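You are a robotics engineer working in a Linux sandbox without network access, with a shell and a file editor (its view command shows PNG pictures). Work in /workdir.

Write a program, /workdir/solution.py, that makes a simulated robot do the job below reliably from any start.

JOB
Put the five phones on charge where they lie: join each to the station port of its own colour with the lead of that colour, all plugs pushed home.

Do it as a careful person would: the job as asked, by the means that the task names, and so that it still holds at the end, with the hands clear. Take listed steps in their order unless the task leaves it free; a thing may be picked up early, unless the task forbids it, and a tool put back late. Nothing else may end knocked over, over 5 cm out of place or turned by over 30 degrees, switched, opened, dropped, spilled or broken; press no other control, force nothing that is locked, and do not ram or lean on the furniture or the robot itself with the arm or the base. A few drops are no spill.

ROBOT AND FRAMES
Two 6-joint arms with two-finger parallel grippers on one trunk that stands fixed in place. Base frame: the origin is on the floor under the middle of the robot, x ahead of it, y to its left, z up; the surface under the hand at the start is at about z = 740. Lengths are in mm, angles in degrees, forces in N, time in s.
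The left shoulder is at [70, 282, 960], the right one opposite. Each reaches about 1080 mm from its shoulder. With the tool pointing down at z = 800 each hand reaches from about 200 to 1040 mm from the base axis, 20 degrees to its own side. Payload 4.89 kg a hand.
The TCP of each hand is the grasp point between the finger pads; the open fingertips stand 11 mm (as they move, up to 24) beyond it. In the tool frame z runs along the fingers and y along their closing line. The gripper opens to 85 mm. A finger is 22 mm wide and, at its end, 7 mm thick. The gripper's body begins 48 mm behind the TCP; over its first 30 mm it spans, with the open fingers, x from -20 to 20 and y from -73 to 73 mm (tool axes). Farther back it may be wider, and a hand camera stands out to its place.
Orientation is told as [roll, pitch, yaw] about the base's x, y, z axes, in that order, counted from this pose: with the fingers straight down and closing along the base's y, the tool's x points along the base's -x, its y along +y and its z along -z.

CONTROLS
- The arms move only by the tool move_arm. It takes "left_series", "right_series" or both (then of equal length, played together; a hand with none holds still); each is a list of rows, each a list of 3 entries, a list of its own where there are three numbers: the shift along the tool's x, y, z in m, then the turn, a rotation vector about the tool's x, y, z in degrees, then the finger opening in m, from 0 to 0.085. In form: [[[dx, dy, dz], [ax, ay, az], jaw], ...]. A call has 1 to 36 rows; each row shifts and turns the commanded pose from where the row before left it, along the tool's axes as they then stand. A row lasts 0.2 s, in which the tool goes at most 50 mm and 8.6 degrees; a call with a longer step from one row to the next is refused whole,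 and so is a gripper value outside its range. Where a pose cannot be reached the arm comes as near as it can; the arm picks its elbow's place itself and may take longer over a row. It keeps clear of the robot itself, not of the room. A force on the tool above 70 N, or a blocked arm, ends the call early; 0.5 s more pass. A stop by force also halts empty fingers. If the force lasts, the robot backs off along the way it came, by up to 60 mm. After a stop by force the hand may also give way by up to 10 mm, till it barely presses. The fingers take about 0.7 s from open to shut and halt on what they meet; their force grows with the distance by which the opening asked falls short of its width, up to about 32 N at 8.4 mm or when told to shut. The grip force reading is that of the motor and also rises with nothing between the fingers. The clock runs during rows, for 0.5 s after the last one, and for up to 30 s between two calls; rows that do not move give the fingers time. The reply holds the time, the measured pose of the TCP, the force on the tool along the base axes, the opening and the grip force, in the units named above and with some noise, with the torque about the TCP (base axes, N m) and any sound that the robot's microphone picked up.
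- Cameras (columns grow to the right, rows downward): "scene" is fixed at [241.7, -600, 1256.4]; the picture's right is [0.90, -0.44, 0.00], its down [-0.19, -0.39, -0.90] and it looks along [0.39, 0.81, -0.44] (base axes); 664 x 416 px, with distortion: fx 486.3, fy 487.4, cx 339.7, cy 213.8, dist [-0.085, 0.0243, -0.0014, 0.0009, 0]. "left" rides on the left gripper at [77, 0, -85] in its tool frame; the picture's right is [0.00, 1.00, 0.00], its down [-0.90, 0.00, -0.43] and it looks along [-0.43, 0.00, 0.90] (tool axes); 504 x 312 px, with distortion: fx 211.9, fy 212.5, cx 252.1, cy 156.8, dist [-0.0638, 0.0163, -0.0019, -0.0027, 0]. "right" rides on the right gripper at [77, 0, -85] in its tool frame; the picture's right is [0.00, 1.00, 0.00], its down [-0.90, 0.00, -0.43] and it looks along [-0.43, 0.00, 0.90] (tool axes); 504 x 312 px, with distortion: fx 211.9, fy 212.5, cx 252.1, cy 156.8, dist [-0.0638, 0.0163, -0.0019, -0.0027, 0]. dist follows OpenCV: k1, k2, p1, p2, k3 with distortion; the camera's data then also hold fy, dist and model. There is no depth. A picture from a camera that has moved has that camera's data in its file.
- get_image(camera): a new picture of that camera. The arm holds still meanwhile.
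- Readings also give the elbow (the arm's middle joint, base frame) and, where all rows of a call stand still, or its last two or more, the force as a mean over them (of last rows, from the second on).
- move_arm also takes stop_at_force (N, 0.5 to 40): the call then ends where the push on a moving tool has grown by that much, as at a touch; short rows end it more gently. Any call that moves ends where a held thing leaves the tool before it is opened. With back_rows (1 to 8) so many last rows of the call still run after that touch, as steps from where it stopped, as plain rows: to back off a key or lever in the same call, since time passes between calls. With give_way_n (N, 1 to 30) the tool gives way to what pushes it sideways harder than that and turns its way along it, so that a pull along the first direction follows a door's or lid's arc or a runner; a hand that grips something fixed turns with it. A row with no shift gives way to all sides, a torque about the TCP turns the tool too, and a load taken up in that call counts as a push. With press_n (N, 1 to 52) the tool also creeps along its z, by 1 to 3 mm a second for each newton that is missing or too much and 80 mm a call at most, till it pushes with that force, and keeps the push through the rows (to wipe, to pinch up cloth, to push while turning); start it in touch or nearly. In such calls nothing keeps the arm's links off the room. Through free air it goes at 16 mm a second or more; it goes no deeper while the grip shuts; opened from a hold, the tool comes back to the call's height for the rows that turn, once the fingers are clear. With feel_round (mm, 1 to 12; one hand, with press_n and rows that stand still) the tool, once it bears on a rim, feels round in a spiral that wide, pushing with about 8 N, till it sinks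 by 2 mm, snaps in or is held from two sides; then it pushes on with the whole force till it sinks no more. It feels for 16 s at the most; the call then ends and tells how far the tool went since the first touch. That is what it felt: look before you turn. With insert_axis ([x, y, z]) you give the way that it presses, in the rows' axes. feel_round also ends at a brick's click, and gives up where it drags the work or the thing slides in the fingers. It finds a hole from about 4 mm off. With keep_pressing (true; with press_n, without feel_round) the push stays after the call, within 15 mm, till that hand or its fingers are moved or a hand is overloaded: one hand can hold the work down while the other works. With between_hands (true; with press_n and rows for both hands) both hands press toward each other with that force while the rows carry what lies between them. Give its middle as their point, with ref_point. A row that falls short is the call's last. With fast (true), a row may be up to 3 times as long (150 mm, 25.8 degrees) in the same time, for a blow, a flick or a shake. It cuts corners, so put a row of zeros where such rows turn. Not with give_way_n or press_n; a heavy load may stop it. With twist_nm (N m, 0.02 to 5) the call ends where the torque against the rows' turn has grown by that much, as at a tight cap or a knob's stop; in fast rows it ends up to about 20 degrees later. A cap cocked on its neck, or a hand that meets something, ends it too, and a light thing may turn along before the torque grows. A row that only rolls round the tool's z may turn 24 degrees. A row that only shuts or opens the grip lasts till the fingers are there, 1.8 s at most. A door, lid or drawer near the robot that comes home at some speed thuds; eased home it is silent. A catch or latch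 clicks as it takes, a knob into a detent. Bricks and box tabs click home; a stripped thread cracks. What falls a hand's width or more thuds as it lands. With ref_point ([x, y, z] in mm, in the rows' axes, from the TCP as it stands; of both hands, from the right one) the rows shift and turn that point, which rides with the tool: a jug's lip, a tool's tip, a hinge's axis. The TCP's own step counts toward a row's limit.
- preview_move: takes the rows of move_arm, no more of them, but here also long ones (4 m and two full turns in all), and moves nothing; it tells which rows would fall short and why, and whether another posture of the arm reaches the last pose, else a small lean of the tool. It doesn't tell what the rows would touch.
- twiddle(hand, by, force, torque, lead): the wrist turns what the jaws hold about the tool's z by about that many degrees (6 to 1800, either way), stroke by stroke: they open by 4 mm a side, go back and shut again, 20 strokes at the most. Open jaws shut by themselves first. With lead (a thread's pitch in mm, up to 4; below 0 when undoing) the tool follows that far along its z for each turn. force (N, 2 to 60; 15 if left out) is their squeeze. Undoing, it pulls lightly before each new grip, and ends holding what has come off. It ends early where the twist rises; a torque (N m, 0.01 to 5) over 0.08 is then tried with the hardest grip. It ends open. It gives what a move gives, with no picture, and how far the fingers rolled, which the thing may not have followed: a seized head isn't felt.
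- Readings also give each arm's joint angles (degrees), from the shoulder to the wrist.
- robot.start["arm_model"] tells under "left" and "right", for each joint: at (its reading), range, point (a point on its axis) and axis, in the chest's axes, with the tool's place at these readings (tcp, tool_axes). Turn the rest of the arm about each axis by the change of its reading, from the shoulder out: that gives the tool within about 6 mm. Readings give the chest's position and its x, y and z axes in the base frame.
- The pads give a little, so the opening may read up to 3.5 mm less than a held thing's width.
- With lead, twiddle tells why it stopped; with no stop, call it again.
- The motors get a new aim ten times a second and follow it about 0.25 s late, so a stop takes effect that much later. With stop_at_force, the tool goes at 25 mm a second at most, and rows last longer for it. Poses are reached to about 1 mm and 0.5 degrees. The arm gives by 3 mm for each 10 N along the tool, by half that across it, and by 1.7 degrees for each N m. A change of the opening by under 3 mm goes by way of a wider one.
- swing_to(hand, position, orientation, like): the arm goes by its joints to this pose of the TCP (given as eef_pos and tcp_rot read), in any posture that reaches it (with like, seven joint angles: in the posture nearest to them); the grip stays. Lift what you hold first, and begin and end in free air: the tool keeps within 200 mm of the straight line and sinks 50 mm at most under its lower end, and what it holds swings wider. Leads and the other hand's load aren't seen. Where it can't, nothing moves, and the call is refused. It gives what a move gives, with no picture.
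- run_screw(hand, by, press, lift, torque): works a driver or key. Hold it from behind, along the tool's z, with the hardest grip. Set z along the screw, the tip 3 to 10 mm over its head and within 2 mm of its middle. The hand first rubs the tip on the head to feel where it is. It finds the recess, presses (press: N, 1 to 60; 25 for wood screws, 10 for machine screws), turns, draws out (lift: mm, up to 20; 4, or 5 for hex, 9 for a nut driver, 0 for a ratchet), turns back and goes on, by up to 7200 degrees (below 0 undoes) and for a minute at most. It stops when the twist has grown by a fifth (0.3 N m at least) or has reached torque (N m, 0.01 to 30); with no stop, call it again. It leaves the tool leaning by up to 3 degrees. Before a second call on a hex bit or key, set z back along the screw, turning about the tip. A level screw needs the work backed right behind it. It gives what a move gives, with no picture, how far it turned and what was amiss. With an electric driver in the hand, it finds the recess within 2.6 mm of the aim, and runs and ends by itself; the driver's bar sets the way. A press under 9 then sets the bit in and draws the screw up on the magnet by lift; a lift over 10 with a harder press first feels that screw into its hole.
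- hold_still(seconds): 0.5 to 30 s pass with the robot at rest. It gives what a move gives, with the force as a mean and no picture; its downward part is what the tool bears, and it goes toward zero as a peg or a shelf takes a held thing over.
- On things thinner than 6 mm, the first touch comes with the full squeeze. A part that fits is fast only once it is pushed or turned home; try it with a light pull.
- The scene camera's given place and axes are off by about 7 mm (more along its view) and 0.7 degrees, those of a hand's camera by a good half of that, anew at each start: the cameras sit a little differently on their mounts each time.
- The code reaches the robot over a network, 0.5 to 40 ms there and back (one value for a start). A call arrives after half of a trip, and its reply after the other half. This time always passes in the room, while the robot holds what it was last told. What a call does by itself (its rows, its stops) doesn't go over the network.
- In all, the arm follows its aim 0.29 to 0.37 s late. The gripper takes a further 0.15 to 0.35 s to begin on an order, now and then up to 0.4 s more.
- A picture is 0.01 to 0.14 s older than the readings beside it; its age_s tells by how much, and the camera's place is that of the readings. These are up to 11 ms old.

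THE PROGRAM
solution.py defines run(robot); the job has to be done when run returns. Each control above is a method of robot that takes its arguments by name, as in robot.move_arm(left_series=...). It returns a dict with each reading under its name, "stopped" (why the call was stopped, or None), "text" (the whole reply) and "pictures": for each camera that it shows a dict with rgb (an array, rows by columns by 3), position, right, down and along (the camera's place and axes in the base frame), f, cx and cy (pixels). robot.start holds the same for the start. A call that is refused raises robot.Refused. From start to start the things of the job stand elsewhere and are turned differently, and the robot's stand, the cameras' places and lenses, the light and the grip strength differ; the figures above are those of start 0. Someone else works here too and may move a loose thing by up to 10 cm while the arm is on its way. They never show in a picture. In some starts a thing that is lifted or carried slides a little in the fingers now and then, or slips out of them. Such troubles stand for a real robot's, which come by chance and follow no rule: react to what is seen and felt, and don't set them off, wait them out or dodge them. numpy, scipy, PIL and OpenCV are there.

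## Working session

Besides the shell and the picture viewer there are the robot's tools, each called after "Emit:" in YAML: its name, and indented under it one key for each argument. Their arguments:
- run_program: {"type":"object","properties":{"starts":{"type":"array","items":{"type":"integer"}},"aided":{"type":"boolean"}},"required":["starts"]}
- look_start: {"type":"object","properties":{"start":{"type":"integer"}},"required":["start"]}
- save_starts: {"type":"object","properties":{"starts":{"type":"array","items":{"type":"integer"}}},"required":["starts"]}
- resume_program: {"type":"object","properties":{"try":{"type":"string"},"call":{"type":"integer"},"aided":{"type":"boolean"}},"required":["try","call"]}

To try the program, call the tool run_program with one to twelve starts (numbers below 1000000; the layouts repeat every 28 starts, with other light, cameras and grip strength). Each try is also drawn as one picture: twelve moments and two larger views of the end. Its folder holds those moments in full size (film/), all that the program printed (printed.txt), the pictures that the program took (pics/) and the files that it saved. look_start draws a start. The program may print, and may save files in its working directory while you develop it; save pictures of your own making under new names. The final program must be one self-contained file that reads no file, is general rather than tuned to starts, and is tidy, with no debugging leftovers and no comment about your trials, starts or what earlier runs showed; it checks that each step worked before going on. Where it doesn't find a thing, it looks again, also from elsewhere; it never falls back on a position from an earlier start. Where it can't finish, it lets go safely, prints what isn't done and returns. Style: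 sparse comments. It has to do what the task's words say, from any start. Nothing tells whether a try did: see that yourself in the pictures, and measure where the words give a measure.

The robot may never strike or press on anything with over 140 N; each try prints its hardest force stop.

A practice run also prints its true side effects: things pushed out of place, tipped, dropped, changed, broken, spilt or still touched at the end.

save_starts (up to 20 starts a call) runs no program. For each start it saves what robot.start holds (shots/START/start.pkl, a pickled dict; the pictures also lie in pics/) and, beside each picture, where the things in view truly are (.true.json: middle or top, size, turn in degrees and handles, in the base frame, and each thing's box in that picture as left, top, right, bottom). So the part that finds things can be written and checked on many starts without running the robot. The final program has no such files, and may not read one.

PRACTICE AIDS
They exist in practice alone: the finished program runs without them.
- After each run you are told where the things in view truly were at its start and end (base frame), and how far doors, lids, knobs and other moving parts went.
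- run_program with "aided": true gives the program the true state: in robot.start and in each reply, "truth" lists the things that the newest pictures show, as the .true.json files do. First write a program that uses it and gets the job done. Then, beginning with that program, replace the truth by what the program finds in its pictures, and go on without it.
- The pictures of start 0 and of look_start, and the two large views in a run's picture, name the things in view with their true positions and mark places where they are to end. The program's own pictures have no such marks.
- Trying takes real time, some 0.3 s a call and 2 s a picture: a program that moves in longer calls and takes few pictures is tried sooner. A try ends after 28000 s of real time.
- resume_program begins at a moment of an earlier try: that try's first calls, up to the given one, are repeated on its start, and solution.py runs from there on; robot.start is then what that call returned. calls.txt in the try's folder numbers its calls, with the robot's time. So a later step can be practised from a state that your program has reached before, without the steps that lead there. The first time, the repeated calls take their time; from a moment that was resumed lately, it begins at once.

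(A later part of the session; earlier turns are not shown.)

View /workdir/v/a.png

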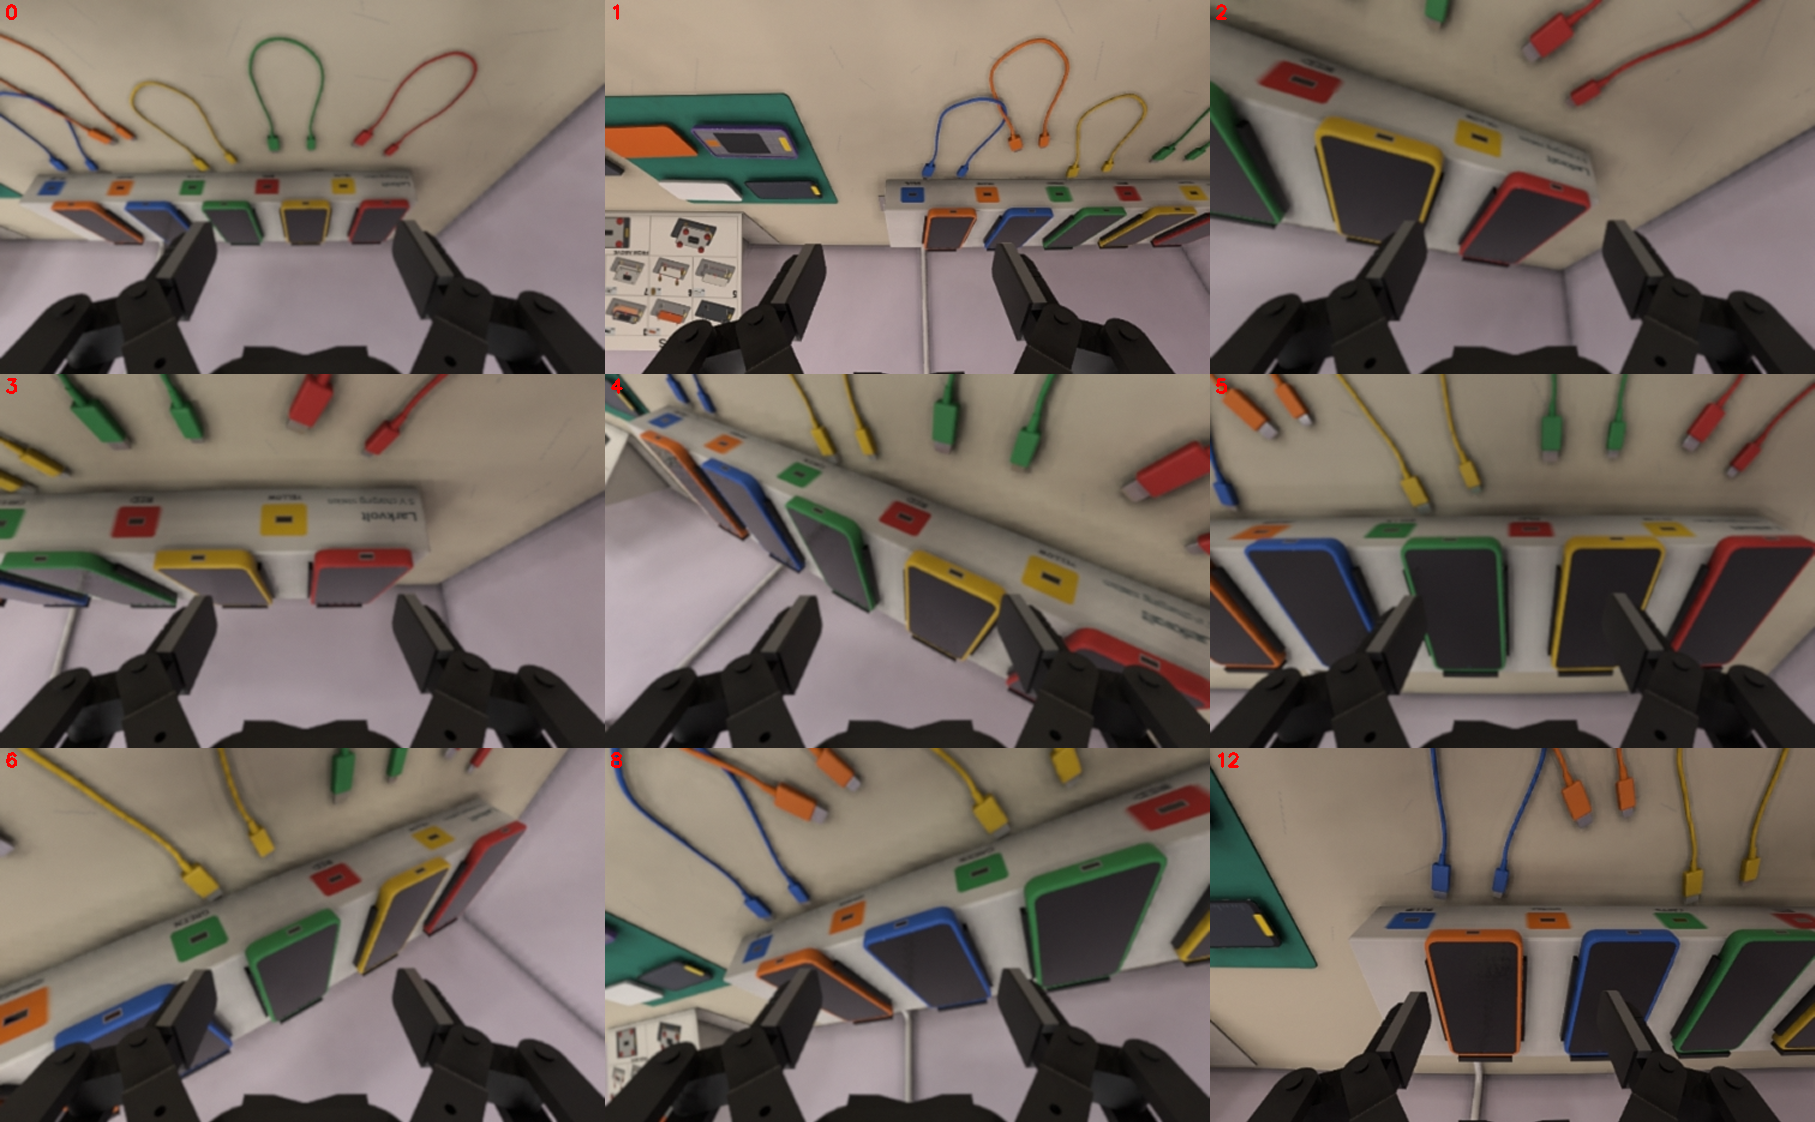

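```bash
cd /workdir; ls; wc -l src/*.py; cat build.py; cat src/a_head.py
```

```text
base0.py
brief.sh
build.py
colstat.py
geo0.py
m1.pkl
mont.py
off.py
pics
runs
shots
shots.py
show.py
solution.py
src
src_011
start0
t1.py
t2.py
t3.py
v
  214 src/a_head.py
  166 src/b_plug.py
  159 src/c_arm.py
  121 src/d_survey.py
   13 src/dbg.py
  126 src/e_grasp.py
  497 src/f_job.py
  383 src/old_job.py
   71 src/x1.py
   25 src/x2.py
   41 src/x3.py
 1816 total
import sys
parts=['a_head','dbg','b_plug','c_arm','d_survey']+sys.argv[1:]
open('solution.py','w').write(''.join(open(f'src/{p}.py').read() for p in parts))
"""Puts five phones on charge: each lead goes from the station port to the phone of its colour."""
import cv2
import numpy as np
from scipy import ndimage
from scipy.optimize import least_squares
from scipy.spatial import cKDTree
from scipy.spatial.transform import Rotation

HANDS = ("left", "right")
# Hue, its spread and the full saturation of each colour.
HUES = {"red": (-2, 13, 0.75), "orange": (25.5, 12, 0.75), "yellow": (50, 13, 0.75),
        "green": (133, 29, 0.52), "blue": (222, 18, 0.75)}
TABLE_Z = 740.0
UP = np.array([0.0, 0.0, 1.0])

# The station, in mm: colour plates with their slots, and the phones on top.
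PLATE_SIZE = (38.0, 30.5)
PHONE_WIDTH, PHONE_THICKNESS, PHONE_OVERHANG = 76.0, 14.0, 10.0
SLOT_RISE = {"wide": 32.0, "small": 69.0}
SLOT_SIZE = {"wide": (15.3, 7.7), "small": (11.7, 5.5)}


def turn(axes, degrees):
    return Rotation.from_euler(axes, degrees, degrees=True).as_matrix()


def tool_axes(yaw=0.0, lean=0.0, roll=0.0):
    """Fingers down, leaning forward by lean and sideways by roll, then turned by yaw."""
    return turn("yxz", [-lean, roll, yaw]) @ np.diag([-1.0, 1.0, -1.0])


def yaw_of(axes):
    return float(np.degrees(np.arctan2(-axes[0, 1], axes[1, 1])))


def wrap(degrees):
    return (degrees + 180.0) % 360.0 - 180.0


def norm(vector):
    return float(np.linalg.norm(vector))


class Camera:
    """What is learnt about a hand camera: its white point and the error of its mount."""

    def __init__(self):
        self.white = None
        self.mount = np.zeros(6)


class View:
    """One picture with its geometry and a soft mask for each colour."""

    def __init__(self, picture, camera):
        self.picture, self.camera = picture, camera
        self.rgb = np.asarray(picture["rgb"], np.float32)
        left, _, right = np.linalg.svd(np.array([picture[k] for k in ("right", "down", "along")], float).T)
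        self.given_axes = left @ right
        self.given_origin = np.array(picture["position"], float)
        self.masks = {}
        self.hsv = None
        self.remount(camera.mount)

    def remount(self, mount):
        self.origin = self.given_origin + self.given_axes @ mount[:3]
        self.axes = self.given_axes @ Rotation.from_rotvec(np.radians(mount[3:6])).as_matrix()

    def project(self, points):
        p = self.picture
        local = (np.asarray(points, float) - self.origin) @ self.axes
        depth = np.maximum(local[..., 2], 1.0)
        x, y = np.clip(local[..., 0] / depth, -3, 3), np.clip(local[..., 1] / depth, -3, 3)
        k1, k2, p1, p2, k3 = p.get("dist", np.zeros(5))
        r = x * x + y * y
        u = x * k + 2 * p1 * x * y + p2 * (r + 2 * x * x)
        v = y * k + p1 * (r + 2 * y * y) + 2 * p2 * x * y
        return np.stack([u * p["f"] + p["cx"], v * p.get("fy", p["f"]) + p["cy"]], -1)

    def ray(self, pixel):
        p = self.picture
        matrix = np.array([[p["f"], 0, p["cx"]], [0, p.get("fy", p["f"]), p["cy"]], [0, 0, 1.0]])
        flat = cv2.undistortPoints(np.array([[pixel]], float), matrix, np.array(p.get("dist", np.zeros(5)), float))
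        way = self.axes @ np.append(flat[0, 0], 1.0)
        return way / norm(way)

    def at_height(self, pixel, z):
        way = self.ray(pixel)
        return self.origin + way * (z - self.origin[2]) / way[2]

    def shows(self, points, margin=4):
        uv = self.project(points)
        height, width = self.rgb.shape[:2]
        return ((uv >= margin) & (uv <= np.array([width, height]) - 1 - margin)).all(-1)

    def sample(self, image, points, border=0.0):
        uv = self.project(points).astype(np.float32)
        return cv2.remap(image, uv[..., 0], uv[..., 1], cv2.INTER_LINEAR, borderValue=border)

    def balanced(self):
        if self.hsv is None:
            self.hsv = cv2.cvtColor((self.rgb / self.camera.white).astype(np.float32), cv2.COLOR_RGB2HSV)
        return self.hsv

    def mask(self, colour):
        if colour not in self.masks:
            hue, saturation, value = cv2.split(self.balanced())
            middle, spread, full = HUES[colour]
            gate = np.clip((spread + 2 - np.abs(wrap(hue - middle))) / 4, 0, 1)
            strength = saturation / full * value / np.maximum(value, 55.0)
            self.masks[colour] = (gate * np.clip((strength - 0.187) / 0.48, 0, 1)).astype(np.float32)
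        return self.masks[colour]

    def chroma(self, colour):
        """How much of the colour each pixel holds; unlike the mask, it blends evenly across edges."""
        tint = cv2.cvtColor(np.float32([[[HUES[colour][0] % 360, 1, 1]]]), cv2.COLOR_HSV2RGB)[0, 0]
        return (self.rgb @ ((tint - tint.mean()) / self.camera.white)).astype(np.float32)

    def footprint(self, point, way):
        """Millimetres along way that one pixel covers at point."""
        return 1.0 / max(norm(self.project(point + way) - self.project(point)), 1e-3)


def plane_grid(middle, across, up, half, step):
    a, b = (np.arange(-round(h / step), round(h / step) + 1) * step for h in half)
    return middle + a[None, :, None] * across + b[:, None, None] * up


def box_image(size, half, step, radius=0.0):
    a, b = (np.abs(np.arange(-round(h / step), round(h / step) + 1) * step) for h in half)
    da, db = a[None] - size[0] / 2 + radius, b[:, None] - size[1] / 2 + radius
    distance = np.hypot(np.maximum(da, 0), np.maximum(db, 0)) + np.minimum(np.maximum(da, db), 0) - radius
    return np.clip(0.5 - distance / step, 0, 1).astype(np.float32)


def measure_white(view):
    """The table's colour, scaled to unit brightness; it stands for white in all colour tests."""
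    points = plane_grid(np.array([560.0, view.origin[1] / 2, TABLE_Z]), np.eye(3)[0], np.eye(3)[1], (110, 200), 5)
    colour = np.median(view.sample(view.rgb, points)[view.shows(points)], axis=0)
    return colour / colour.mean()


def find_plates(views):
    """Rough places of the colour plates: the upright plane on which most of them look right."""
    step, half = 2.0, (PLATE_SIZE[0] / 2 + 8, PLATE_SIZE[1] / 2 + 6)
    inside = box_image(PLATE_SIZE, half, step)
    template = inside / inside.sum() - (1 - inside) / (1 - inside).sum()
    best_total, best = 0.0, {}
    for x in np.arange(560.0, 1040.0, 4.0):
        grid = plane_grid(np.array([x, 100.0, TABLE_Z + SLOT_RISE["wide"]]), np.eye(3)[1], UP, (600, half[1]), step)
        found = {}
        for view in views:
            uv = view.project(grid).astype(np.float32)
            for colour in HUES:
                strip = cv2.remap(view.mask(colour), uv[..., 0], uv[..., 1], cv2.INTER_LINEAR)
                scores = cv2.matchTemplate(strip, template, cv2.TM_CCORR)[0]
                k = int(scores.argmax())
                if scores[k] > found.get(colour, (0.45,))[0]:
                    found[colour] = (scores[k], grid[template.shape[0] // 2, k + template.shape[1] // 2])
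        total = sum(score for score, _ in found.values())
        if total > best_total:
            best_total, best = total, {colour: place for colour, (_, place) in found.items()}
    return best


def find_slot(view, colour, kind, guess, across, search):
    """The pixel of a slot's middle, sought within search (sideways, upright) of guess, or None."""
    step = 0.25
    if kind == "wide":
        half = (PLATE_SIZE[0] / 2 + 3, PLATE_SIZE[1] / 2 + 3)
        template = box_image(PLATE_SIZE, half, step, 4.0) - box_image(SLOT_SIZE[kind], half, step)
    else:
        half = (SLOT_SIZE[kind][0] / 2 + 7, SLOT_SIZE[kind][1] / 2 + 2.5)
        template = 1 - box_image(SLOT_SIZE[kind], half, step)
    blur = np.array([view.footprint(guess, UP), view.footprint(guess, across)])
    if blur.max() > (3.0 if kind == "wide" else 1.9):
        return None
    template = ndimage.gaussian_filter(template, 0.7 * blur / step, mode="nearest")
    grid = plane_grid(guess, across, UP, np.add(half, search), step)
    scores = cv2.matchTemplate(view.sample(view.chroma(colour), grid), template, cv2.TM_CCOEFF_NORMED)
    row, column = np.unravel_index(np.argmax(scores), scores.shape)
    if not (0 < row < scores.shape[0] - 1 and 0 < column < scores.shape[1] - 1):
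        return None
    if scores[row, column] < (0.85 if kind == "wide" else 0.8):
        return None
    point = grid[row + template.shape[0] // 2, column + template.shape[1] // 2].copy()
    for way, (a, b, c) in ((UP, scores[row - 1:row + 2, column]), (across, scores[row, column - 1:column + 2])):
        point += way * step * 0.5 * (a - c) / min(a - 2 * b + c, -1e-9)
    if not view.shows(np.array([point - across * half[0], point + across * half[0]]), 2).all():
        return None
    return view.project(point)


def adjust(camera, sightings, guesses):
    """Solves for the camera's mount error and the slots' places from (view, key, pixel) sightings."""
    keys = sorted({key for _, key, _ in sightings})
    views = {view: [(keys.index(k), pixel) for v, k, pixel in sightings if v is view] for view, _, _ in sightings}
    start = np.array([guesses[key] for key in keys])
    heights = np.array([TABLE_Z + SLOT_RISE[kind] for _, kind in keys])

    def errors(values):
        points = values[6:].reshape(-1, 3)
        parts = [values[:6] / np.array([4, 4, 4, 0.5, 0.5, 0.5]), (points - start).ravel() / 40,
                 (points[:, 2] - heights) / 0.25]
        for view, seen in views.items():
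            view.remount(values[:6])
            parts.append((view.project(points[[k for k, _ in seen]]) - [pixel for _, pixel in seen]).ravel() / 0.15)
        return np.concatenate(parts)

    fit = least_squares(errors, np.append(camera.mount, start), loss="soft_l1", f_scale=2.0)
    camera.mount = fit.x[:6]
    misfit = errors(fit.x)[-2 * len(sightings):] * 0.15
    return dict(zip(keys, fit.x[6:].reshape(-1, 3))), float(np.sqrt(np.mean(misfit ** 2)))
```

```bash
cd /workdir; cat src/dbg.py src/b_plug.py
```

```text
import pickle, time
np.set_printoptions(precision=2, suppress=True, linewidth=170)
SHOTS = []
def log(*a): print(*a)
KNOWN = ('clock', 'left_', 'right_', 'chest', 'left joints', 'right joints', 'stopped')
def extra(reply): return ' | '.join(l for l in reply['text'].split('\n') if not l.startswith(KNOWN))
def record(arm, picture, reply):
    SHOTS.append(dict(side=arm.side, picture=dict(picture, rgb=cv2.imencode('.png', np.asarray(picture['rgb']))[1]), position=arm.position, axes=arm.axes, width=arm.width, mount=arm.camera.mount.copy(), white=arm.camera.white, clock=arm.reply['clock']))
    log('  shot', len(SHOTS) - 1, arm.side, ' '.join(l for l in reply['text'].split('\n') if l.startswith('heard')))
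def dump(**k):
    pickle.dump(dict(shots=SHOTS, **k), open('shots.pkl', 'wb'))


class Shape:
    """A plug about the middle of its body: x to the nose, y across, z through its thickness."""

    def __init__(self, length, width, thickness, nose, nose_width, nose_thickness):
        self.length, self.width, self.thickness, self.nose = length, width, thickness, nose
        self.tip = length / 2 + nose
        signs = np.array([[a, b, c] for a in (-1, 1) for b in (-1, 1) for c in (-1, 1)], float)
        core = signs * (np.array([length, width, thickness]) / 2 - 1.3)
        bulges = np.vstack([np.eye(3), (1 - np.eye(3)) * 0.707]) * 1.3
        self.body = (core[:, None] + signs[:, None] * bulges).reshape(-1, 3)
        self.metal = signs * [nose / 2, nose_width / 2, nose_thickness / 2] + [self.tip - nose / 2, 0, 0]
        ring = np.array([[0, np.cos(a), np.sin(a)] for a in np.arange(10) * np.pi / 5])
        self.collar = np.vstack([ring * 2.5 - [length / 2, 0, 0], ring * 2.4 - [length / 2 + 10, 0, 0]])
        self.tail = np.vstack([ring * 3.5 - [length / 2 + 10, 0, 0], ring * 9 - [length / 2 + 22, 0, 0]])
        self.front = np.array([[x, y, thickness / 2] for x in (8 - length / 2, 45) for y in (-25, 25)])


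SHAPES = {"wide": Shape(25.0, 15.6, 8.3, 9.5, 12.0, 4.5), "small": Shape(21.0, 12.0, 8.3, 7.0, 8.4, 2.6)}
OTHER_END = {"wide": "small", "small": "wide"}
COLOUR_BLEED = 0.4


class Plug:
    def __init__(self, colour, kind, middle, axes, misfit=0.0):
        self.colour, self.kind, self.shape = colour, kind, SHAPES[kind]
        self.middle, self.axes, self.misfit = np.array(middle, float), axes, misfit

    @property
    def heading(self):
        return float(np.degrees(np.arctan2(self.axes[1, 0], self.axes[0, 0])))

    @property
    def pitch(self):
        return float(np.degrees(np.arcsin(np.clip(self.axes[2, 0], -1, 1))))

    @property
    def roll(self):
        return float(wrap(2 * np.degrees(np.arctan2(self.axes[2, 1], self.axes[2, 2]))) / 2)

    @property
    def over_table(self):
        return float(self.points(np.vstack([self.shape.body, self.shape.metal]))[:, 2].min() - TABLE_Z)

    def points(self, local):
        return self.middle + np.asarray(local, float) @ self.axes.T

    def shifted(self, change):
        """The plug moved along and turned about its own axes."""
        axes = self.axes @ Rotation.from_rotvec(np.radians(change[3:6])).as_matrix()
        return Plug(self.colour, self.kind, self.points(change[:3]), axes)
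    def __repr__(self):  #DBG
        return f"<{self.colour} {self.kind} {self.middle.round(1)} h{self.heading:.1f} p{self.pitch:.1f} r{self.roll:.1f} m{self.misfit:.3f}>"  #DBG


def outline_distance(corners, pixels):
    """Signed distance of pixels from the convex outline of the projected corners."""
    hull = corners[cv2.convexHull(corners.astype(np.float32), returnPoints=False)[:, 0]]
    edges = np.roll(hull, -1, 0) - hull
    normals = edges[:, ::-1] * [1, -1] / np.maximum(np.linalg.norm(edges, axis=1, keepdims=True), 1e-9)
    return (pixels @ normals.T - (hull * normals).sum(1)).max(1)


def silhouette(view, plug, pixels):
    shape = plug.shape
    distance = np.minimum(*(outline_distance(view.project(plug.points(part)), pixels)
                            for part in (shape.body, shape.collar)))
    if (view.origin - plug.middle) @ plug.axes[:, 0] > shape.length / 2:
        distance = np.maximum(distance, -outline_distance(view.project(plug.points(shape.metal)), pixels))
    return distance


def evidence(view, plug, reach, rear_only=False):
    """The pixels round a plug that tell of its outline, with their mask values and weights."""
    shape = plug.shape
    uv = view.project(plug.points(np.vstack([shape.body, shape.collar])))
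    pad = reach * view.picture["f"] / norm(plug.middle - view.origin) + 1.5
    low = np.maximum(uv.min(0) - pad, 0).astype(int)
    high = np.minimum(uv.max(0) + pad + 1, view.rgb.shape[1::-1]).astype(int)
    if (high - low < 4).any():
        return None
    stride = 1 + int((high - low).max() // 70)
    rows, columns = (a.ravel() for a in np.mgrid[low[1]:high[1]:stride, low[0]:high[0]:stride])
    pixels = np.stack([columns, rows], -1).astype(float)
    distance = silhouette(view, plug, pixels)
    keep = (distance < pad) & ((outline_distance(view.project(plug.points(shape.tail)), pixels) > 0) | (distance < 0))
    if rear_only:
        keep &= outline_distance(view.project(plug.points(shape.front)), pixels) > 0
    rows, columns = rows[keep], columns[keep]
    others = sum(view.mask(colour)[rows, columns] for colour in HUES if colour != plug.colour)
    return pixels[keep], view.mask(plug.colour)[rows, columns], np.clip(1 - 1.5 * others, 0.25, 1)


def fit_plug(views, guess, freedom, softness=(1.2, 0.5), rear_only=False):
    """Fits the plug's outline to the views. freedom: how far each of its six coordinates may stray."""
    freedom = np.array(freedom, float)
    free = np.flatnonzero(freedom)
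    values, plug = np.zeros(len(free) + 1), guess

    def posed(values):
        change = np.zeros(6)
        change[free] = values[:-1]
        return guess.shifted(change)

    for soft in softness:
        data = [(view, found) for view in views for found in [evidence(view, plug, 3 * soft + 1, rear_only)] if found]
        if not data:
            return None

        def errors(values):
            trial = posed(values)
            parts = [values / np.append(freedom[free], 0.15) * 0.5]
            for view, (pixels, seen, weights) in data:
                distance = silhouette(view, trial, pixels) - COLOUR_BLEED - values[-1]
                parts.append((0.5 - 0.5 * np.tanh(distance / (2 * soft * 0.7)) - seen) * weights)
            return np.concatenate(parts)

        def slopes(values):
            here = errors(values)
            return np.stack([(errors(values + step) - here) / 0.02 for step in np.eye(len(values)) * 0.02], 1)

        values = least_squares(errors, values, slopes, loss="soft_l1", f_scale=0.3, max_nfev=14, ftol=1e-4).x
        plug = posed(values)
    area = sum((silhouette(view, plug, found[0]) < 0).sum() for view, found in data)
    plug.misfit = float((errors(values)[len(values):] ** 2).sum() / max(area, 1))
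    return plug


def lying(colour, kind, place, heading):
    return Plug(colour, kind, [place[0], place[1], TABLE_Z + SHAPES[kind].thickness / 2], turn("z", heading))


FLAT = (10, 10, 0, 0, 0, 30)
LOOSE = (5, 5, 1.5, 5, 3, 15)


def find_plugs(view, colour, middle, half, hidden):
    """The plugs of this colour that lie on the table round middle, by kind."""
    grid = plane_grid(np.array([middle[0], middle[1], TABLE_Z + 5]), np.eye(3)[0], np.eye(3)[1], half, 1.0)
    mask = view.sample(view.mask(colour), grid) > 0.45
    mask[mask] = ~hidden(view, grid[mask])
    depth = cv2.distanceTransform(mask.astype(np.uint8), cv2.DIST_L2, 5)
    labels, count = ndimage.label(depth >= 4.0)
    found, ring = {}, np.arange(0, 360, 20.0)
    for label in range(1, count + 1):
        core = labels == label
        if core.sum() < 12 or depth[core].max() > 16:
            continue
        place = np.average(grid[core], 0, depth[core] - 3.8)
        heading = ring[np.argmin([rough_score(view, lying(colour, "small", place, trial)) for trial in ring])]
        fits = [fit_plug([view], lying(colour, kind, place, heading + back), FLAT) for kind in SHAPES for back in (0, 180)]
        fits = [plug for plug in fits if plug is not None and view.shows(plug.points(plug.shape.body), 1).all()]
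        best = min(fits, key=lambda plug: plug.misfit, default=None)
        log("    spot", best, [round(p.misfit, 3) for p in fits])  #DBG
        if best is not None and best.misfit < (found[best.kind].misfit if best.kind in found else 0.16):
            found[best.kind] = best
    return found


def rough_score(view, plug):
    found = evidence(view, plug, 3.0)
    if found is None:
        return 9.0
    inside = silhouette(view, plug, found[0]) < 0
    return float(((inside - found[1]) ** 2 * found[2]).sum() / max(inside.sum(), 1))
```

```bash
cd /workdir; cat src/c_arm.py src/d_survey.py
```

```text
CAMERA_PLACE, CAMERA_WAY = np.array([77.0, 0.0, -85.0]), np.array([-0.43, 0.0, 0.903])
# The wrist lies behind the TCP, beside the plane of the arm's links, at the end of one short link.
WRIST_BACK, WRIST_OFFSET, WRIST_LINK = 242.0, 134.0, 100.0
ARM_SPAN = 804.0
CROSSING = 175.0


def fingertip_reach(opening):
    return float(np.interp(opening, [0, 15, 30, 50, 70, 85], [24.0, 24.0, 23.5, 21.0, 16.5, 11.0]))


def gripper_points(opening):
    """Points on the outside of fingers, links, palm and camera, in the tool frame."""
    half, tip = opening / 2, fingertip_reach(opening)
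    points = []
    for rise in np.arange(0.0, 112.0, 4.0):
        depth = np.interp(rise, [35, 40, 56, 61, 96, 100], [11, 13.5, 13.5, 19.5, 19.5, 38])
        side = np.interp(rise, [0, 6, 9, 34, 40, 87, 100], [half + 7, half + 7, half + 11, half + 11, half + 20, 61 + half / 4, 55])
        points += [[x, sign * y, tip - rise] for x in (-depth, 0, depth) for sign in (-1, 1)
                   for y in np.linspace(half, side, 2 + int((side - half) // 8))]
    points += [[x, y, -77] for x in (-55, -42, 60, 80, 102) for y in (-18, 0, 18)]
    return np.array(points)


def between(first, second, share):
    """A pose on the way from one to the other; the wrist turns through its middle, not through its end stop."""
    swivel = yaw_of(second[1]) - yaw_of(first[1])
    rest = Rotation.from_matrix((turn("z", swivel) @ first[1]).T @ second[1]).as_rotvec()
    axes = turn("z", share * swivel) @ first[1] @ Rotation.from_rotvec(share * rest).as_matrix()
    return first[0] + share * (second[0] - first[0]), axes


class Arm:
    """One hand, moved by poses in the base frame (mm)."""

    def __init__(self, robot, side):
        self.robot, self.side, self.camera = robot, side, Camera()
        self.sign = 1 if side == "left" else -1
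        self.shoulder = np.add(robot.start["arm_model"][side]["point"][0], robot.start["chest position"])
        self.snaps = self.pops = 0
        self.read(robot.start)
        self.jaw = 85.0
        self.aim, self.aim_axes, self.doubt = self.position, self.axes, 0.1

    def read(self, reply):
        self.reply, self.stopped = reply, reply.get("stopped")
        self.position = np.array(reply[self.side + "_eef_pos"], float)
        self.axes = turn("xyz", reply[self.side + "_tcp_rot"]) @ tool_axes()
        self.force = np.array(reply.get(self.side + "_mean force") or reply[self.side + "_force"], float)
        self.width = float(reply[self.side + "_width"])
        self.listen(reply)

    def listen(self, reply):
        heard = " ".join(line for line in reply["text"].splitlines() if line.startswith("heard"))
        self.snaps += heard.count("snap")
        self.pops += heard.count("pop")

    def bearing(self, place):
        x, y, _ = place - self.shoulder
        return np.degrees(np.arctan2(y, x) + self.sign * np.arcsin(min(1.0, WRIST_OFFSET / np.hypot(x, y))))

    def can_turn(self, place, yaw):
        """Whether the wrist's last joint allows this yaw over this place."""
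        return abs(yaw) < 176 and abs(yaw - self.bearing(place)) < 166

    def stretch(self, position, axes):
        wrist = position - axes[:, 2] * WRIST_BACK
        plane = turn("z", self.bearing(wrist))
        link = np.cross(axes[:, 2], plane[:, 1])
        return norm(((wrist - link / norm(link) * WRIST_LINK - self.shoulder) @ plane)[[0, 2]])

    def within_reach(self, position, axes):
        """The nearest place that the arm reaches while it keeps clear of the other, parked one."""
        position = np.array(position, float)
        position[1] = self.sign * max(self.sign * position[1], -CROSSING)
        for _ in range(3):
            way = (self.shoulder - position) * [1, 1, 0]
            position += way / norm(way) * max(0.0, self.stretch(position, axes) - ARM_SPAN)
        return position

    def play(self, rows, **options):
        """Runs rows and keeps track of the commanded pose, from which the next rows count."""
        self.read(self.robot.move_arm(**{self.side + "_series": rows}, **options))
        log("  %s %d rows %s -> %s %s F%s w%.1f t%.1f %s %s" % (self.side[0], len(rows), {k: v for k, v in options.items() if k != "insert_axis"} or "", self.position, self.reply[self.side + "_tcp_rot"], self.force, self.width, self.reply["clock"], (self.stopped or "")[:75], extra(self.reply)))  #DBG
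        if self.stopped or "press_n" in options or "give_way_n" in options:
            self.aim, self.aim_axes, self.doubt = self.position, self.axes, 3.0
            return
        for shift, twist, _ in rows:
            self.aim = self.aim + self.aim_axes @ shift * 1000
            self.aim_axes = self.aim_axes @ Rotation.from_rotvec(twist, degrees=True).as_matrix()
        if norm(self.position - self.aim) > 8:
            self.doubt = 9.0
        elif norm(self.force) > 2.5:
            return
        gain = self.doubt / (self.doubt + 1)
        self.aim = self.aim + gain * (self.position - self.aim)
        error = Rotation.from_matrix(self.aim_axes.T @ self.axes).as_rotvec()
        self.aim_axes = self.aim_axes @ Rotation.from_rotvec(gain * error).as_matrix()
        self.doubt = gain + 0.02

    def still(self, count):
        return [[[0.0] * 3, [0.0] * 3, self.jaw / 1000] for _ in range(count)]

    def rows_through(self, poses, step):
        rows, now = [], (self.aim, self.aim_axes)
        for position, axes in poses:
            axes = now[1] if axes is None else axes
            start, goal = now, (self.within_reach(position, axes), axes)
            angle = 4 * norm(Rotation.from_matrix(start[1].T @ between(start, goal, 0.25)[1]).as_rotvec(degrees=True))
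            count = int(np.ceil(max(norm(goal[0] - start[0]) / step, angle / min(7.5, 0.4 * step + 2), 1e-6)))
            for k in range(count):
                then = between(start, goal, (k + 1) / count)
                twist = Rotation.from_matrix(now[1].T @ then[1]).as_rotvec(degrees=True)
                rows.append([(now[1].T @ (then[0] - now[0]) / 1000).tolist(), twist.tolist(), self.jaw / 1000])
                now = then
        return rows

    def follow(self, poses, jaw=None, step=40.0, rest=0, **options):
        """Goes through (position, axes) poses in straight lines; says whether nothing stopped it."""
        if jaw is not None:
            self.jaw = float(jaw)
        rows = self.rows_through(poses, step) + self.still(rest)
        for k in range(0, len(rows), 36):
            self.play(rows[k:k + 36], **options)
            if self.stopped:
                return False
        return True

    def move(self, position, axes=None, **options):
        return self.follow([(position, axes)], **options)

    def glide(self, position, axes):
        """Starts and ends softly, so that a hanging lead does not swing."""
        start = (self.aim, self.aim_axes)
        count = int(max(14, norm(position - self.aim) / 20, abs(yaw_of(axes) - yaw_of(self.aim_axes)) / 4.5))
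        shares = 0.5 - 0.5 * np.cos(np.linspace(0, np.pi, count + 1)[1:])
        return self.follow([between(start, (position, axes), share) for share in shares])

    def grip(self, jaw, rest=3):
        self.jaw = float(jaw)
        self.play(self.still(rest))

    def press(self, way, newtons, seconds, **options):
        way = (self.aim_axes.T @ way).tolist()
        self.play(self.still(round(seconds / 0.2)), press_n=newtons, insert_axis=way, **options)

    def look(self):
        reply = self.robot.get_image(camera=self.side)
        self.listen(reply)
        record(self, reply["pictures"][self.side], reply)  #DBG
        return View(reply["pictures"][self.side], self.camera)


def viewpoint(target, distance, yaw=0.0, lean=0.0, roll=0.0):
    """The hand's pose from which its camera looks straight at target."""
    axes = tool_axes(yaw, lean, roll)
    return target - axes @ (CAMERA_WAY * distance + CAMERA_PLACE), axes


class Station:
    """The ten slots by (colour, kind of plug), and the room that the station takes."""

    def __init__(self, slots):
        self.slots, self.seated = dict(slots), set()
        ports = np.array([place for (_, kind), place in slots.items() if kind == "wide"])
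        self.middle = ports.mean(0)
        slope = np.polyfit(ports[:, 1], ports[:, 0], 1)[0] if len(ports) > 1 else 0.0
        self.heading = -float(np.degrees(np.arctan(slope)))
        self.axes = turn("z", self.heading)
        self.inward, self.across = self.axes[:, 0], self.axes[:, 1]

    def local(self, points):
        return (points - self.middle) @ self.axes

    def at(self, x, y, height=0.0):
        return self.middle + self.axes @ [x, y, TABLE_Z + height - self.middle[2]]

    def standing_out(self, key):
        """How far a phone lies out from the stop behind it."""
        return max(0.0, -PHONE_OVERHANG - self.local(self.slots[key])[0]) if key[1] == "small" else 0.0

    def among_loops(self, place):
        """Whether cables that arch down from the phones may pass over this place."""
        return self.local(place)[0] > -185 and any(
            kind == "small" and abs((place - self.slots[colour, kind]) @ self.across) < 220 for colour, kind in self.seated)

    def seated_plug(self, key):
        return Plug(*key, self.slots[key] - self.inward * SHAPES[key[1]].length / 2, self.axes)

    def boxes(self):
        sides = [self.local(place)[1] for place in self.slots.values()]
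        top = SLOT_RISE["small"] - SLOT_RISE["wide"] - PHONE_THICKNESS / 2
        boxes = [([0, min(sides) - 45, -50], [200, max(sides) + 70, top])]
        for key, place in self.slots.items():
            x, y, z = self.local(place)
            if key[1] == "small":
                for back, half in ((0, PHONE_WIDTH / 2 - 5), (4, PHONE_WIDTH / 2)):
                    boxes.append(([x + back, y - half, top], [200, y + half, top + PHONE_THICKNESS]))
            if key in self.seated:
                shape = SHAPES[key[1]]
                boxes.append(([x - shape.length - 1, y - shape.width / 2, z - 4.5], [x, y + shape.width / 2, z + 4.5]))
                boxes.append(([x - shape.length - 14, y - 3, z - 3], [x, y + 3, z + 3]))
        return np.array(boxes, float)

    def clearance(self, points):
        boxes, local = self.boxes(), self.local(points).reshape(-1, 1, 3)
        outside = np.maximum(boxes[:, 0] - local, local - boxes[:, 1])
        return float((np.linalg.norm(np.maximum(outside, 0), axis=-1) + np.minimum(outside.max(-1), 0)).min())

    def hides(self, view, points):
        """Which points the station, a phone or a seated plug covers in this view, or lie among the things beside it."""
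        start, local = self.local(view.origin), self.local(points)
        ways = local - start
        ways = np.where(np.abs(ways) < 1e-6, 1e-6, ways).astype(np.float32)
        hidden = (local[..., 0] > -190) & (local[..., 1] < self.boxes()[0, 0, 1] - 85)
        for low, high in (self.boxes() + [[-2.5], [2.5]] - start).astype(np.float32):
            first, second = low / ways, high / ways
            enter, leave = np.minimum(first, second).max(-1), np.maximum(first, second).min(-1)
            hidden |= (enter < leave) & (enter < 1) & (leave > 0)
        return hidden


def sight_slots(views, guesses, across, search):
    sightings = []
    for view in views:
        view.remount(view.camera.mount)
        for key, guess in guesses.items():
            pixel = find_slot(view, *key, guess, across, search) if view.shows(guess) else None
            if pixel is not None:
                sightings.append((view, key, pixel))
    return sightings


def find_phone(views, colour, middle, across):
    """The place of a phone's slot, sought along the row of phones through middle."""
    grid = plane_grid(middle, across, UP, (420, 20), 1.0)
    found = []
    for view in views:
        band = view.sample(view.mask(colour), grid)
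        scores = cv2.matchTemplate(band, np.full((11, 67), 1 / 737, np.float32), cv2.TM_CCORR)
        row, column = np.unravel_index(np.argmax(scores), scores.shape)
        if scores[row, column] > 0.6:
            pixel = find_slot(view, colour, "small", grid[row + 5, column + 33], across, (24, 7))
            if pixel is not None:
                found.append(view.at_height(pixel, middle[2]))
    return np.median(found, axis=0) if found else None


def survey(arm, plates, span):
    """Pictures this span of the station from several sides; gives the slots' places and trues the camera."""
    x, z = np.mean(list(plates.values()), axis=0)[[0, 2]]
    stops = [(0, -25, 28, 0), (0.05, 0, 44, 0), (0.4, 0, 30, 30), (0.5, 0, 8, 0), (0.6, 0, 30, -30),
             (0.95, 0, 44, 0), (1, 25, 28, 0)]
    views = []
    for share, yaw, lean, roll in stops if arm.side == "right" else stops[::-1]:
        target = np.array([x, span[0] + share * (span[1] - span[0]), z + 28])
        arm.move(*viewpoint(target, 205, yaw, lean, roll), rest=1)
        views.append(arm.look())
    across = np.eye(3)[1]
    guesses = {(colour, "wide"): place for colour, place in plates.items()}
    sightings = sight_slots(views, guesses, across, (14, 10))
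    if len(sightings) < 8:
        return {}
    found, _ = adjust(arm.camera, sightings, guesses)
    guesses.update(found)
    for view in views:
        view.remount(arm.camera.mount)
    ends = np.mean(list(found.values()), axis=0) + [-PHONE_OVERHANG, 0, SLOT_RISE["small"] - SLOT_RISE["wide"]]
    for colour in HUES:
        place = find_phone(views, colour, ends, across)
        if place is not None:
            guesses[colour, "small"] = place
    sightings = sight_slots(views, guesses, across, (4, 4))
    found, error = adjust(arm.camera, sightings, guesses)
    counts = {key: sum(k == key for _, k, _ in sightings) for key in found}
    log(arm.side, "mount", arm.camera.mount, "rms %.3f" % error)  #DBG
    for key in found: log("    slot", key, found[key], counts[key])  #DBG
    return {key: (place, counts[key]) for key, place in found.items() if counts[key] >= 2 and error < 0.5}
```

```bash
cd /workdir; cat src/e_grasp.py
```

```text
FINGER_HALF, FINGER_THICKNESS, FINGER_REACH = 11.0, 7.0, 24.0
GRIP_BEHIND = {"wide": 8.0, "small": 3.5}
GRIP_LEANS = {"wide": (10, 15), "small": (4, 10, 15)}
STEEPEST = 24.0


class Grasp:
    """A way to take a plug: lean of the tool, how far the fingers stay behind the body's front, room beside it."""

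    def __init__(self, plug, lean, behind, room, reverse=False, fit_to_insert=False):
        self.plug, self.options = plug, (lean, behind, room, reverse, fit_to_insert)
        self.fit_to_insert = fit_to_insert and abs(plug.pitch) < STEEPEST
        self.pitch = plug.pitch if self.fit_to_insert else 0.0
        roll = np.radians(plug.roll)
        self.span = plug.shape.width * abs(np.cos(roll)) + plug.shape.thickness * abs(np.sin(roll))
        self.opening = self.span + 2 * room
        self.axes = tool_axes(plug.heading + 180 * reverse, lean + self.pitch)
        self.flat = turn("z", plug.heading)
        self.frame = self.flat @ turn("y", -self.pitch)
        corners = np.array([[x, 0, FINGER_REACH] for x in (-FINGER_HALF, FINGER_HALF)]) @ self.axes.T
        ahead, _, heights = (corners @ self.frame).T
        front = plug.shape.length / 2 * np.cos(np.radians(plug.pitch - self.pitch)) - behind
        self.stretch = (front - np.ptp(ahead), front)
        self.position = plug.middle + self.frame @ [front - ahead.max(), 0, -4.5 - heights.min()]
        self.position[2] = max(self.position[2], TABLE_Z + 0.8 - corners[:, 2].min())

    def renewed(self, plug):
        return Grasp(plug, *self.options)

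    def above(self, distance):
        return self.position - self.axes[:, 2] * distance

    def clearance(self, station):
        points = gripper_points(self.opening) @ self.axes.T
        return min(station.clearance(self.above(distance) + points) for distance in (0, 12, 24, 36))

    def clutter(self, view, station):
        """Area (mm2) of lead that lies where the fingers go down and shut, in a view from straight above."""
        plug = self.plug
        along = np.arange(self.stretch[0] - 1.5, self.stretch[1] + 1.5, 0.5)
        side = np.arange(-self.opening / 2 - FINGER_THICKNESS - 0.5, self.opening / 2 + FINGER_THICKNESS + 0.6, 0.5)
        grid = plug.middle + along[:, None, None] * self.flat[:, 0] + side[None, :, None] * self.flat[:, 1]
        foreign = sum(view.sample(view.mask(colour), grid) for colour in HUES if colour != plug.colour)
        own = view.sample(view.mask(plug.colour), grid) * (np.abs(side) > self.span / 2 + 2.5)
        return float((((foreign + own) > 0.6) & ~station.hides(view, grid)).sum() * 0.25)


def plan_grasp(arm, plug, view, station):
    """The best grasp and the clutter in its way. One that is not fit to insert only serves to lay the plug better."""
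    choices = []
    for reverse in (False, True):
        if not arm.can_turn(plug.middle, wrap(plug.heading + 180 * reverse)):
            continue
        for room in (4.5, 2.5):
            for lean in () if reverse else GRIP_LEANS[plug.kind]:
                for more in (0, 3):
                    grasp = Grasp(plug, lean, GRIP_BEHIND[plug.kind] + more, room, fit_to_insert=True)
                    choices.append((0.1 * lean + 0.3 * more + (room < 4), grasp))
            for lean in (0, 15, 30, 42, -15):
                for behind in (2, -8, 10, 16, plug.shape.length + 1):
                    cost = 14 + 0.1 * abs(lean) + 0.35 * abs(behind - 2) + (room < 4) + 2 * reverse
                    choices.append((cost, Grasp(plug, lean, behind, room, reverse)))
    best = (np.inf, None, 0.0)
    for cost, grasp in sorted(choices, key=lambda choice: choice[0]):
        if cost >= best[0]:
            break
        clutter = grasp.clutter(view, station)
        if cost + 1.5 * clutter < best[0] and grasp.clearance(station) > 2.0:
            best = (cost + 1.5 * clutter, grasp, clutter)
    return best[1:]


def measure_plug(views, guess):
    """A plug's pose from two views, or None. It may lie flat, rest on its nose or lie on a cable."""
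    plug = fit_plug(views, guess, LOOSE)
    log("close", plug, "over %.1f" % (plug.over_table if plug else 0))  #DBG
    if plug is None or plug.misfit > 0.12:
        return None
    if plug.over_table > 2.0 or abs(plug.roll) > 15:
        return plug
    flat = lying(plug.colour, plug.kind, plug.middle, plug.heading)
    if abs(plug.pitch) < 5.5:
        return fit_plug(views, flat, FLAT, (0.5,))
    plug = flat.shifted([0, 0, 0, 0, -plug.pitch, 0])
    plug.middle[2] -= plug.over_table
    return plug


def seating_gap(view, home):
    """How far a plug stands out from its seated place, or None if it is not in its slot."""
    shape = home.shape
    widest = shape.nose + (1 if home.kind == "wide" else 20)
    strips = np.array([[[x, sign * (shape.width / 2 - 2), shape.thickness / 2] for sign in (-1, 0, 1)]
                       for x in np.arange(-shape.length / 2 - widest - 5, shape.length / 2 - 6, 0.5)])
    filled = view.sample(view.mask(home.colour), home.points(strips)).min(1) > 0.4
    runs = np.flatnonzero(np.convolve(filled, np.ones(20), "valid") > 17)
    if not len(runs):
        return None
    guess = home.shifted([strips[runs[0], 0, 0] + 1.5 + shape.length / 2, 0, 0, 0, 0, 0])
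    plug = fit_plug([view], guess, (5, 2, 0, 0, 0, 0), rear_only=True)
    offset = (plug.middle - home.middle) @ home.axes
    log("    gap", home.colour, home.kind, offset, "%.3f" % plug.misfit)  #DBG
    return -offset[0] if -offset[0] < widest and abs(offset[1]) < 3.5 else None


class Hold:
    """A plug's pose in the tool frame; it is sound if known well enough to find a slot."""

    def __init__(self, arm, plug, sound):
        self.arm, self.key, self.shape, self.sound = arm, (plug.colour, plug.kind), plug.shape, sound
        self.middle, self.axes = arm.axes.T @ (plug.middle - arm.position), arm.axes.T @ plug.axes
        self.width = arm.width
        self.forward = abs(wrap(yaw_of(arm.axes) - plug.heading)) < 90

    def plug(self):
        return Plug(*self.key, self.arm.position + self.arm.axes @ self.middle, self.arm.axes @ self.axes)

    def pose(self, middle, heading):
        """The hand's pose that brings the plug there, level."""
        axes = turn("z", heading) @ self.axes.T
        return middle - axes @ self.middle, axes

    def lost(self):
        return self.arm.width < self.width - 2.5 or self.arm.width < 1.5
```

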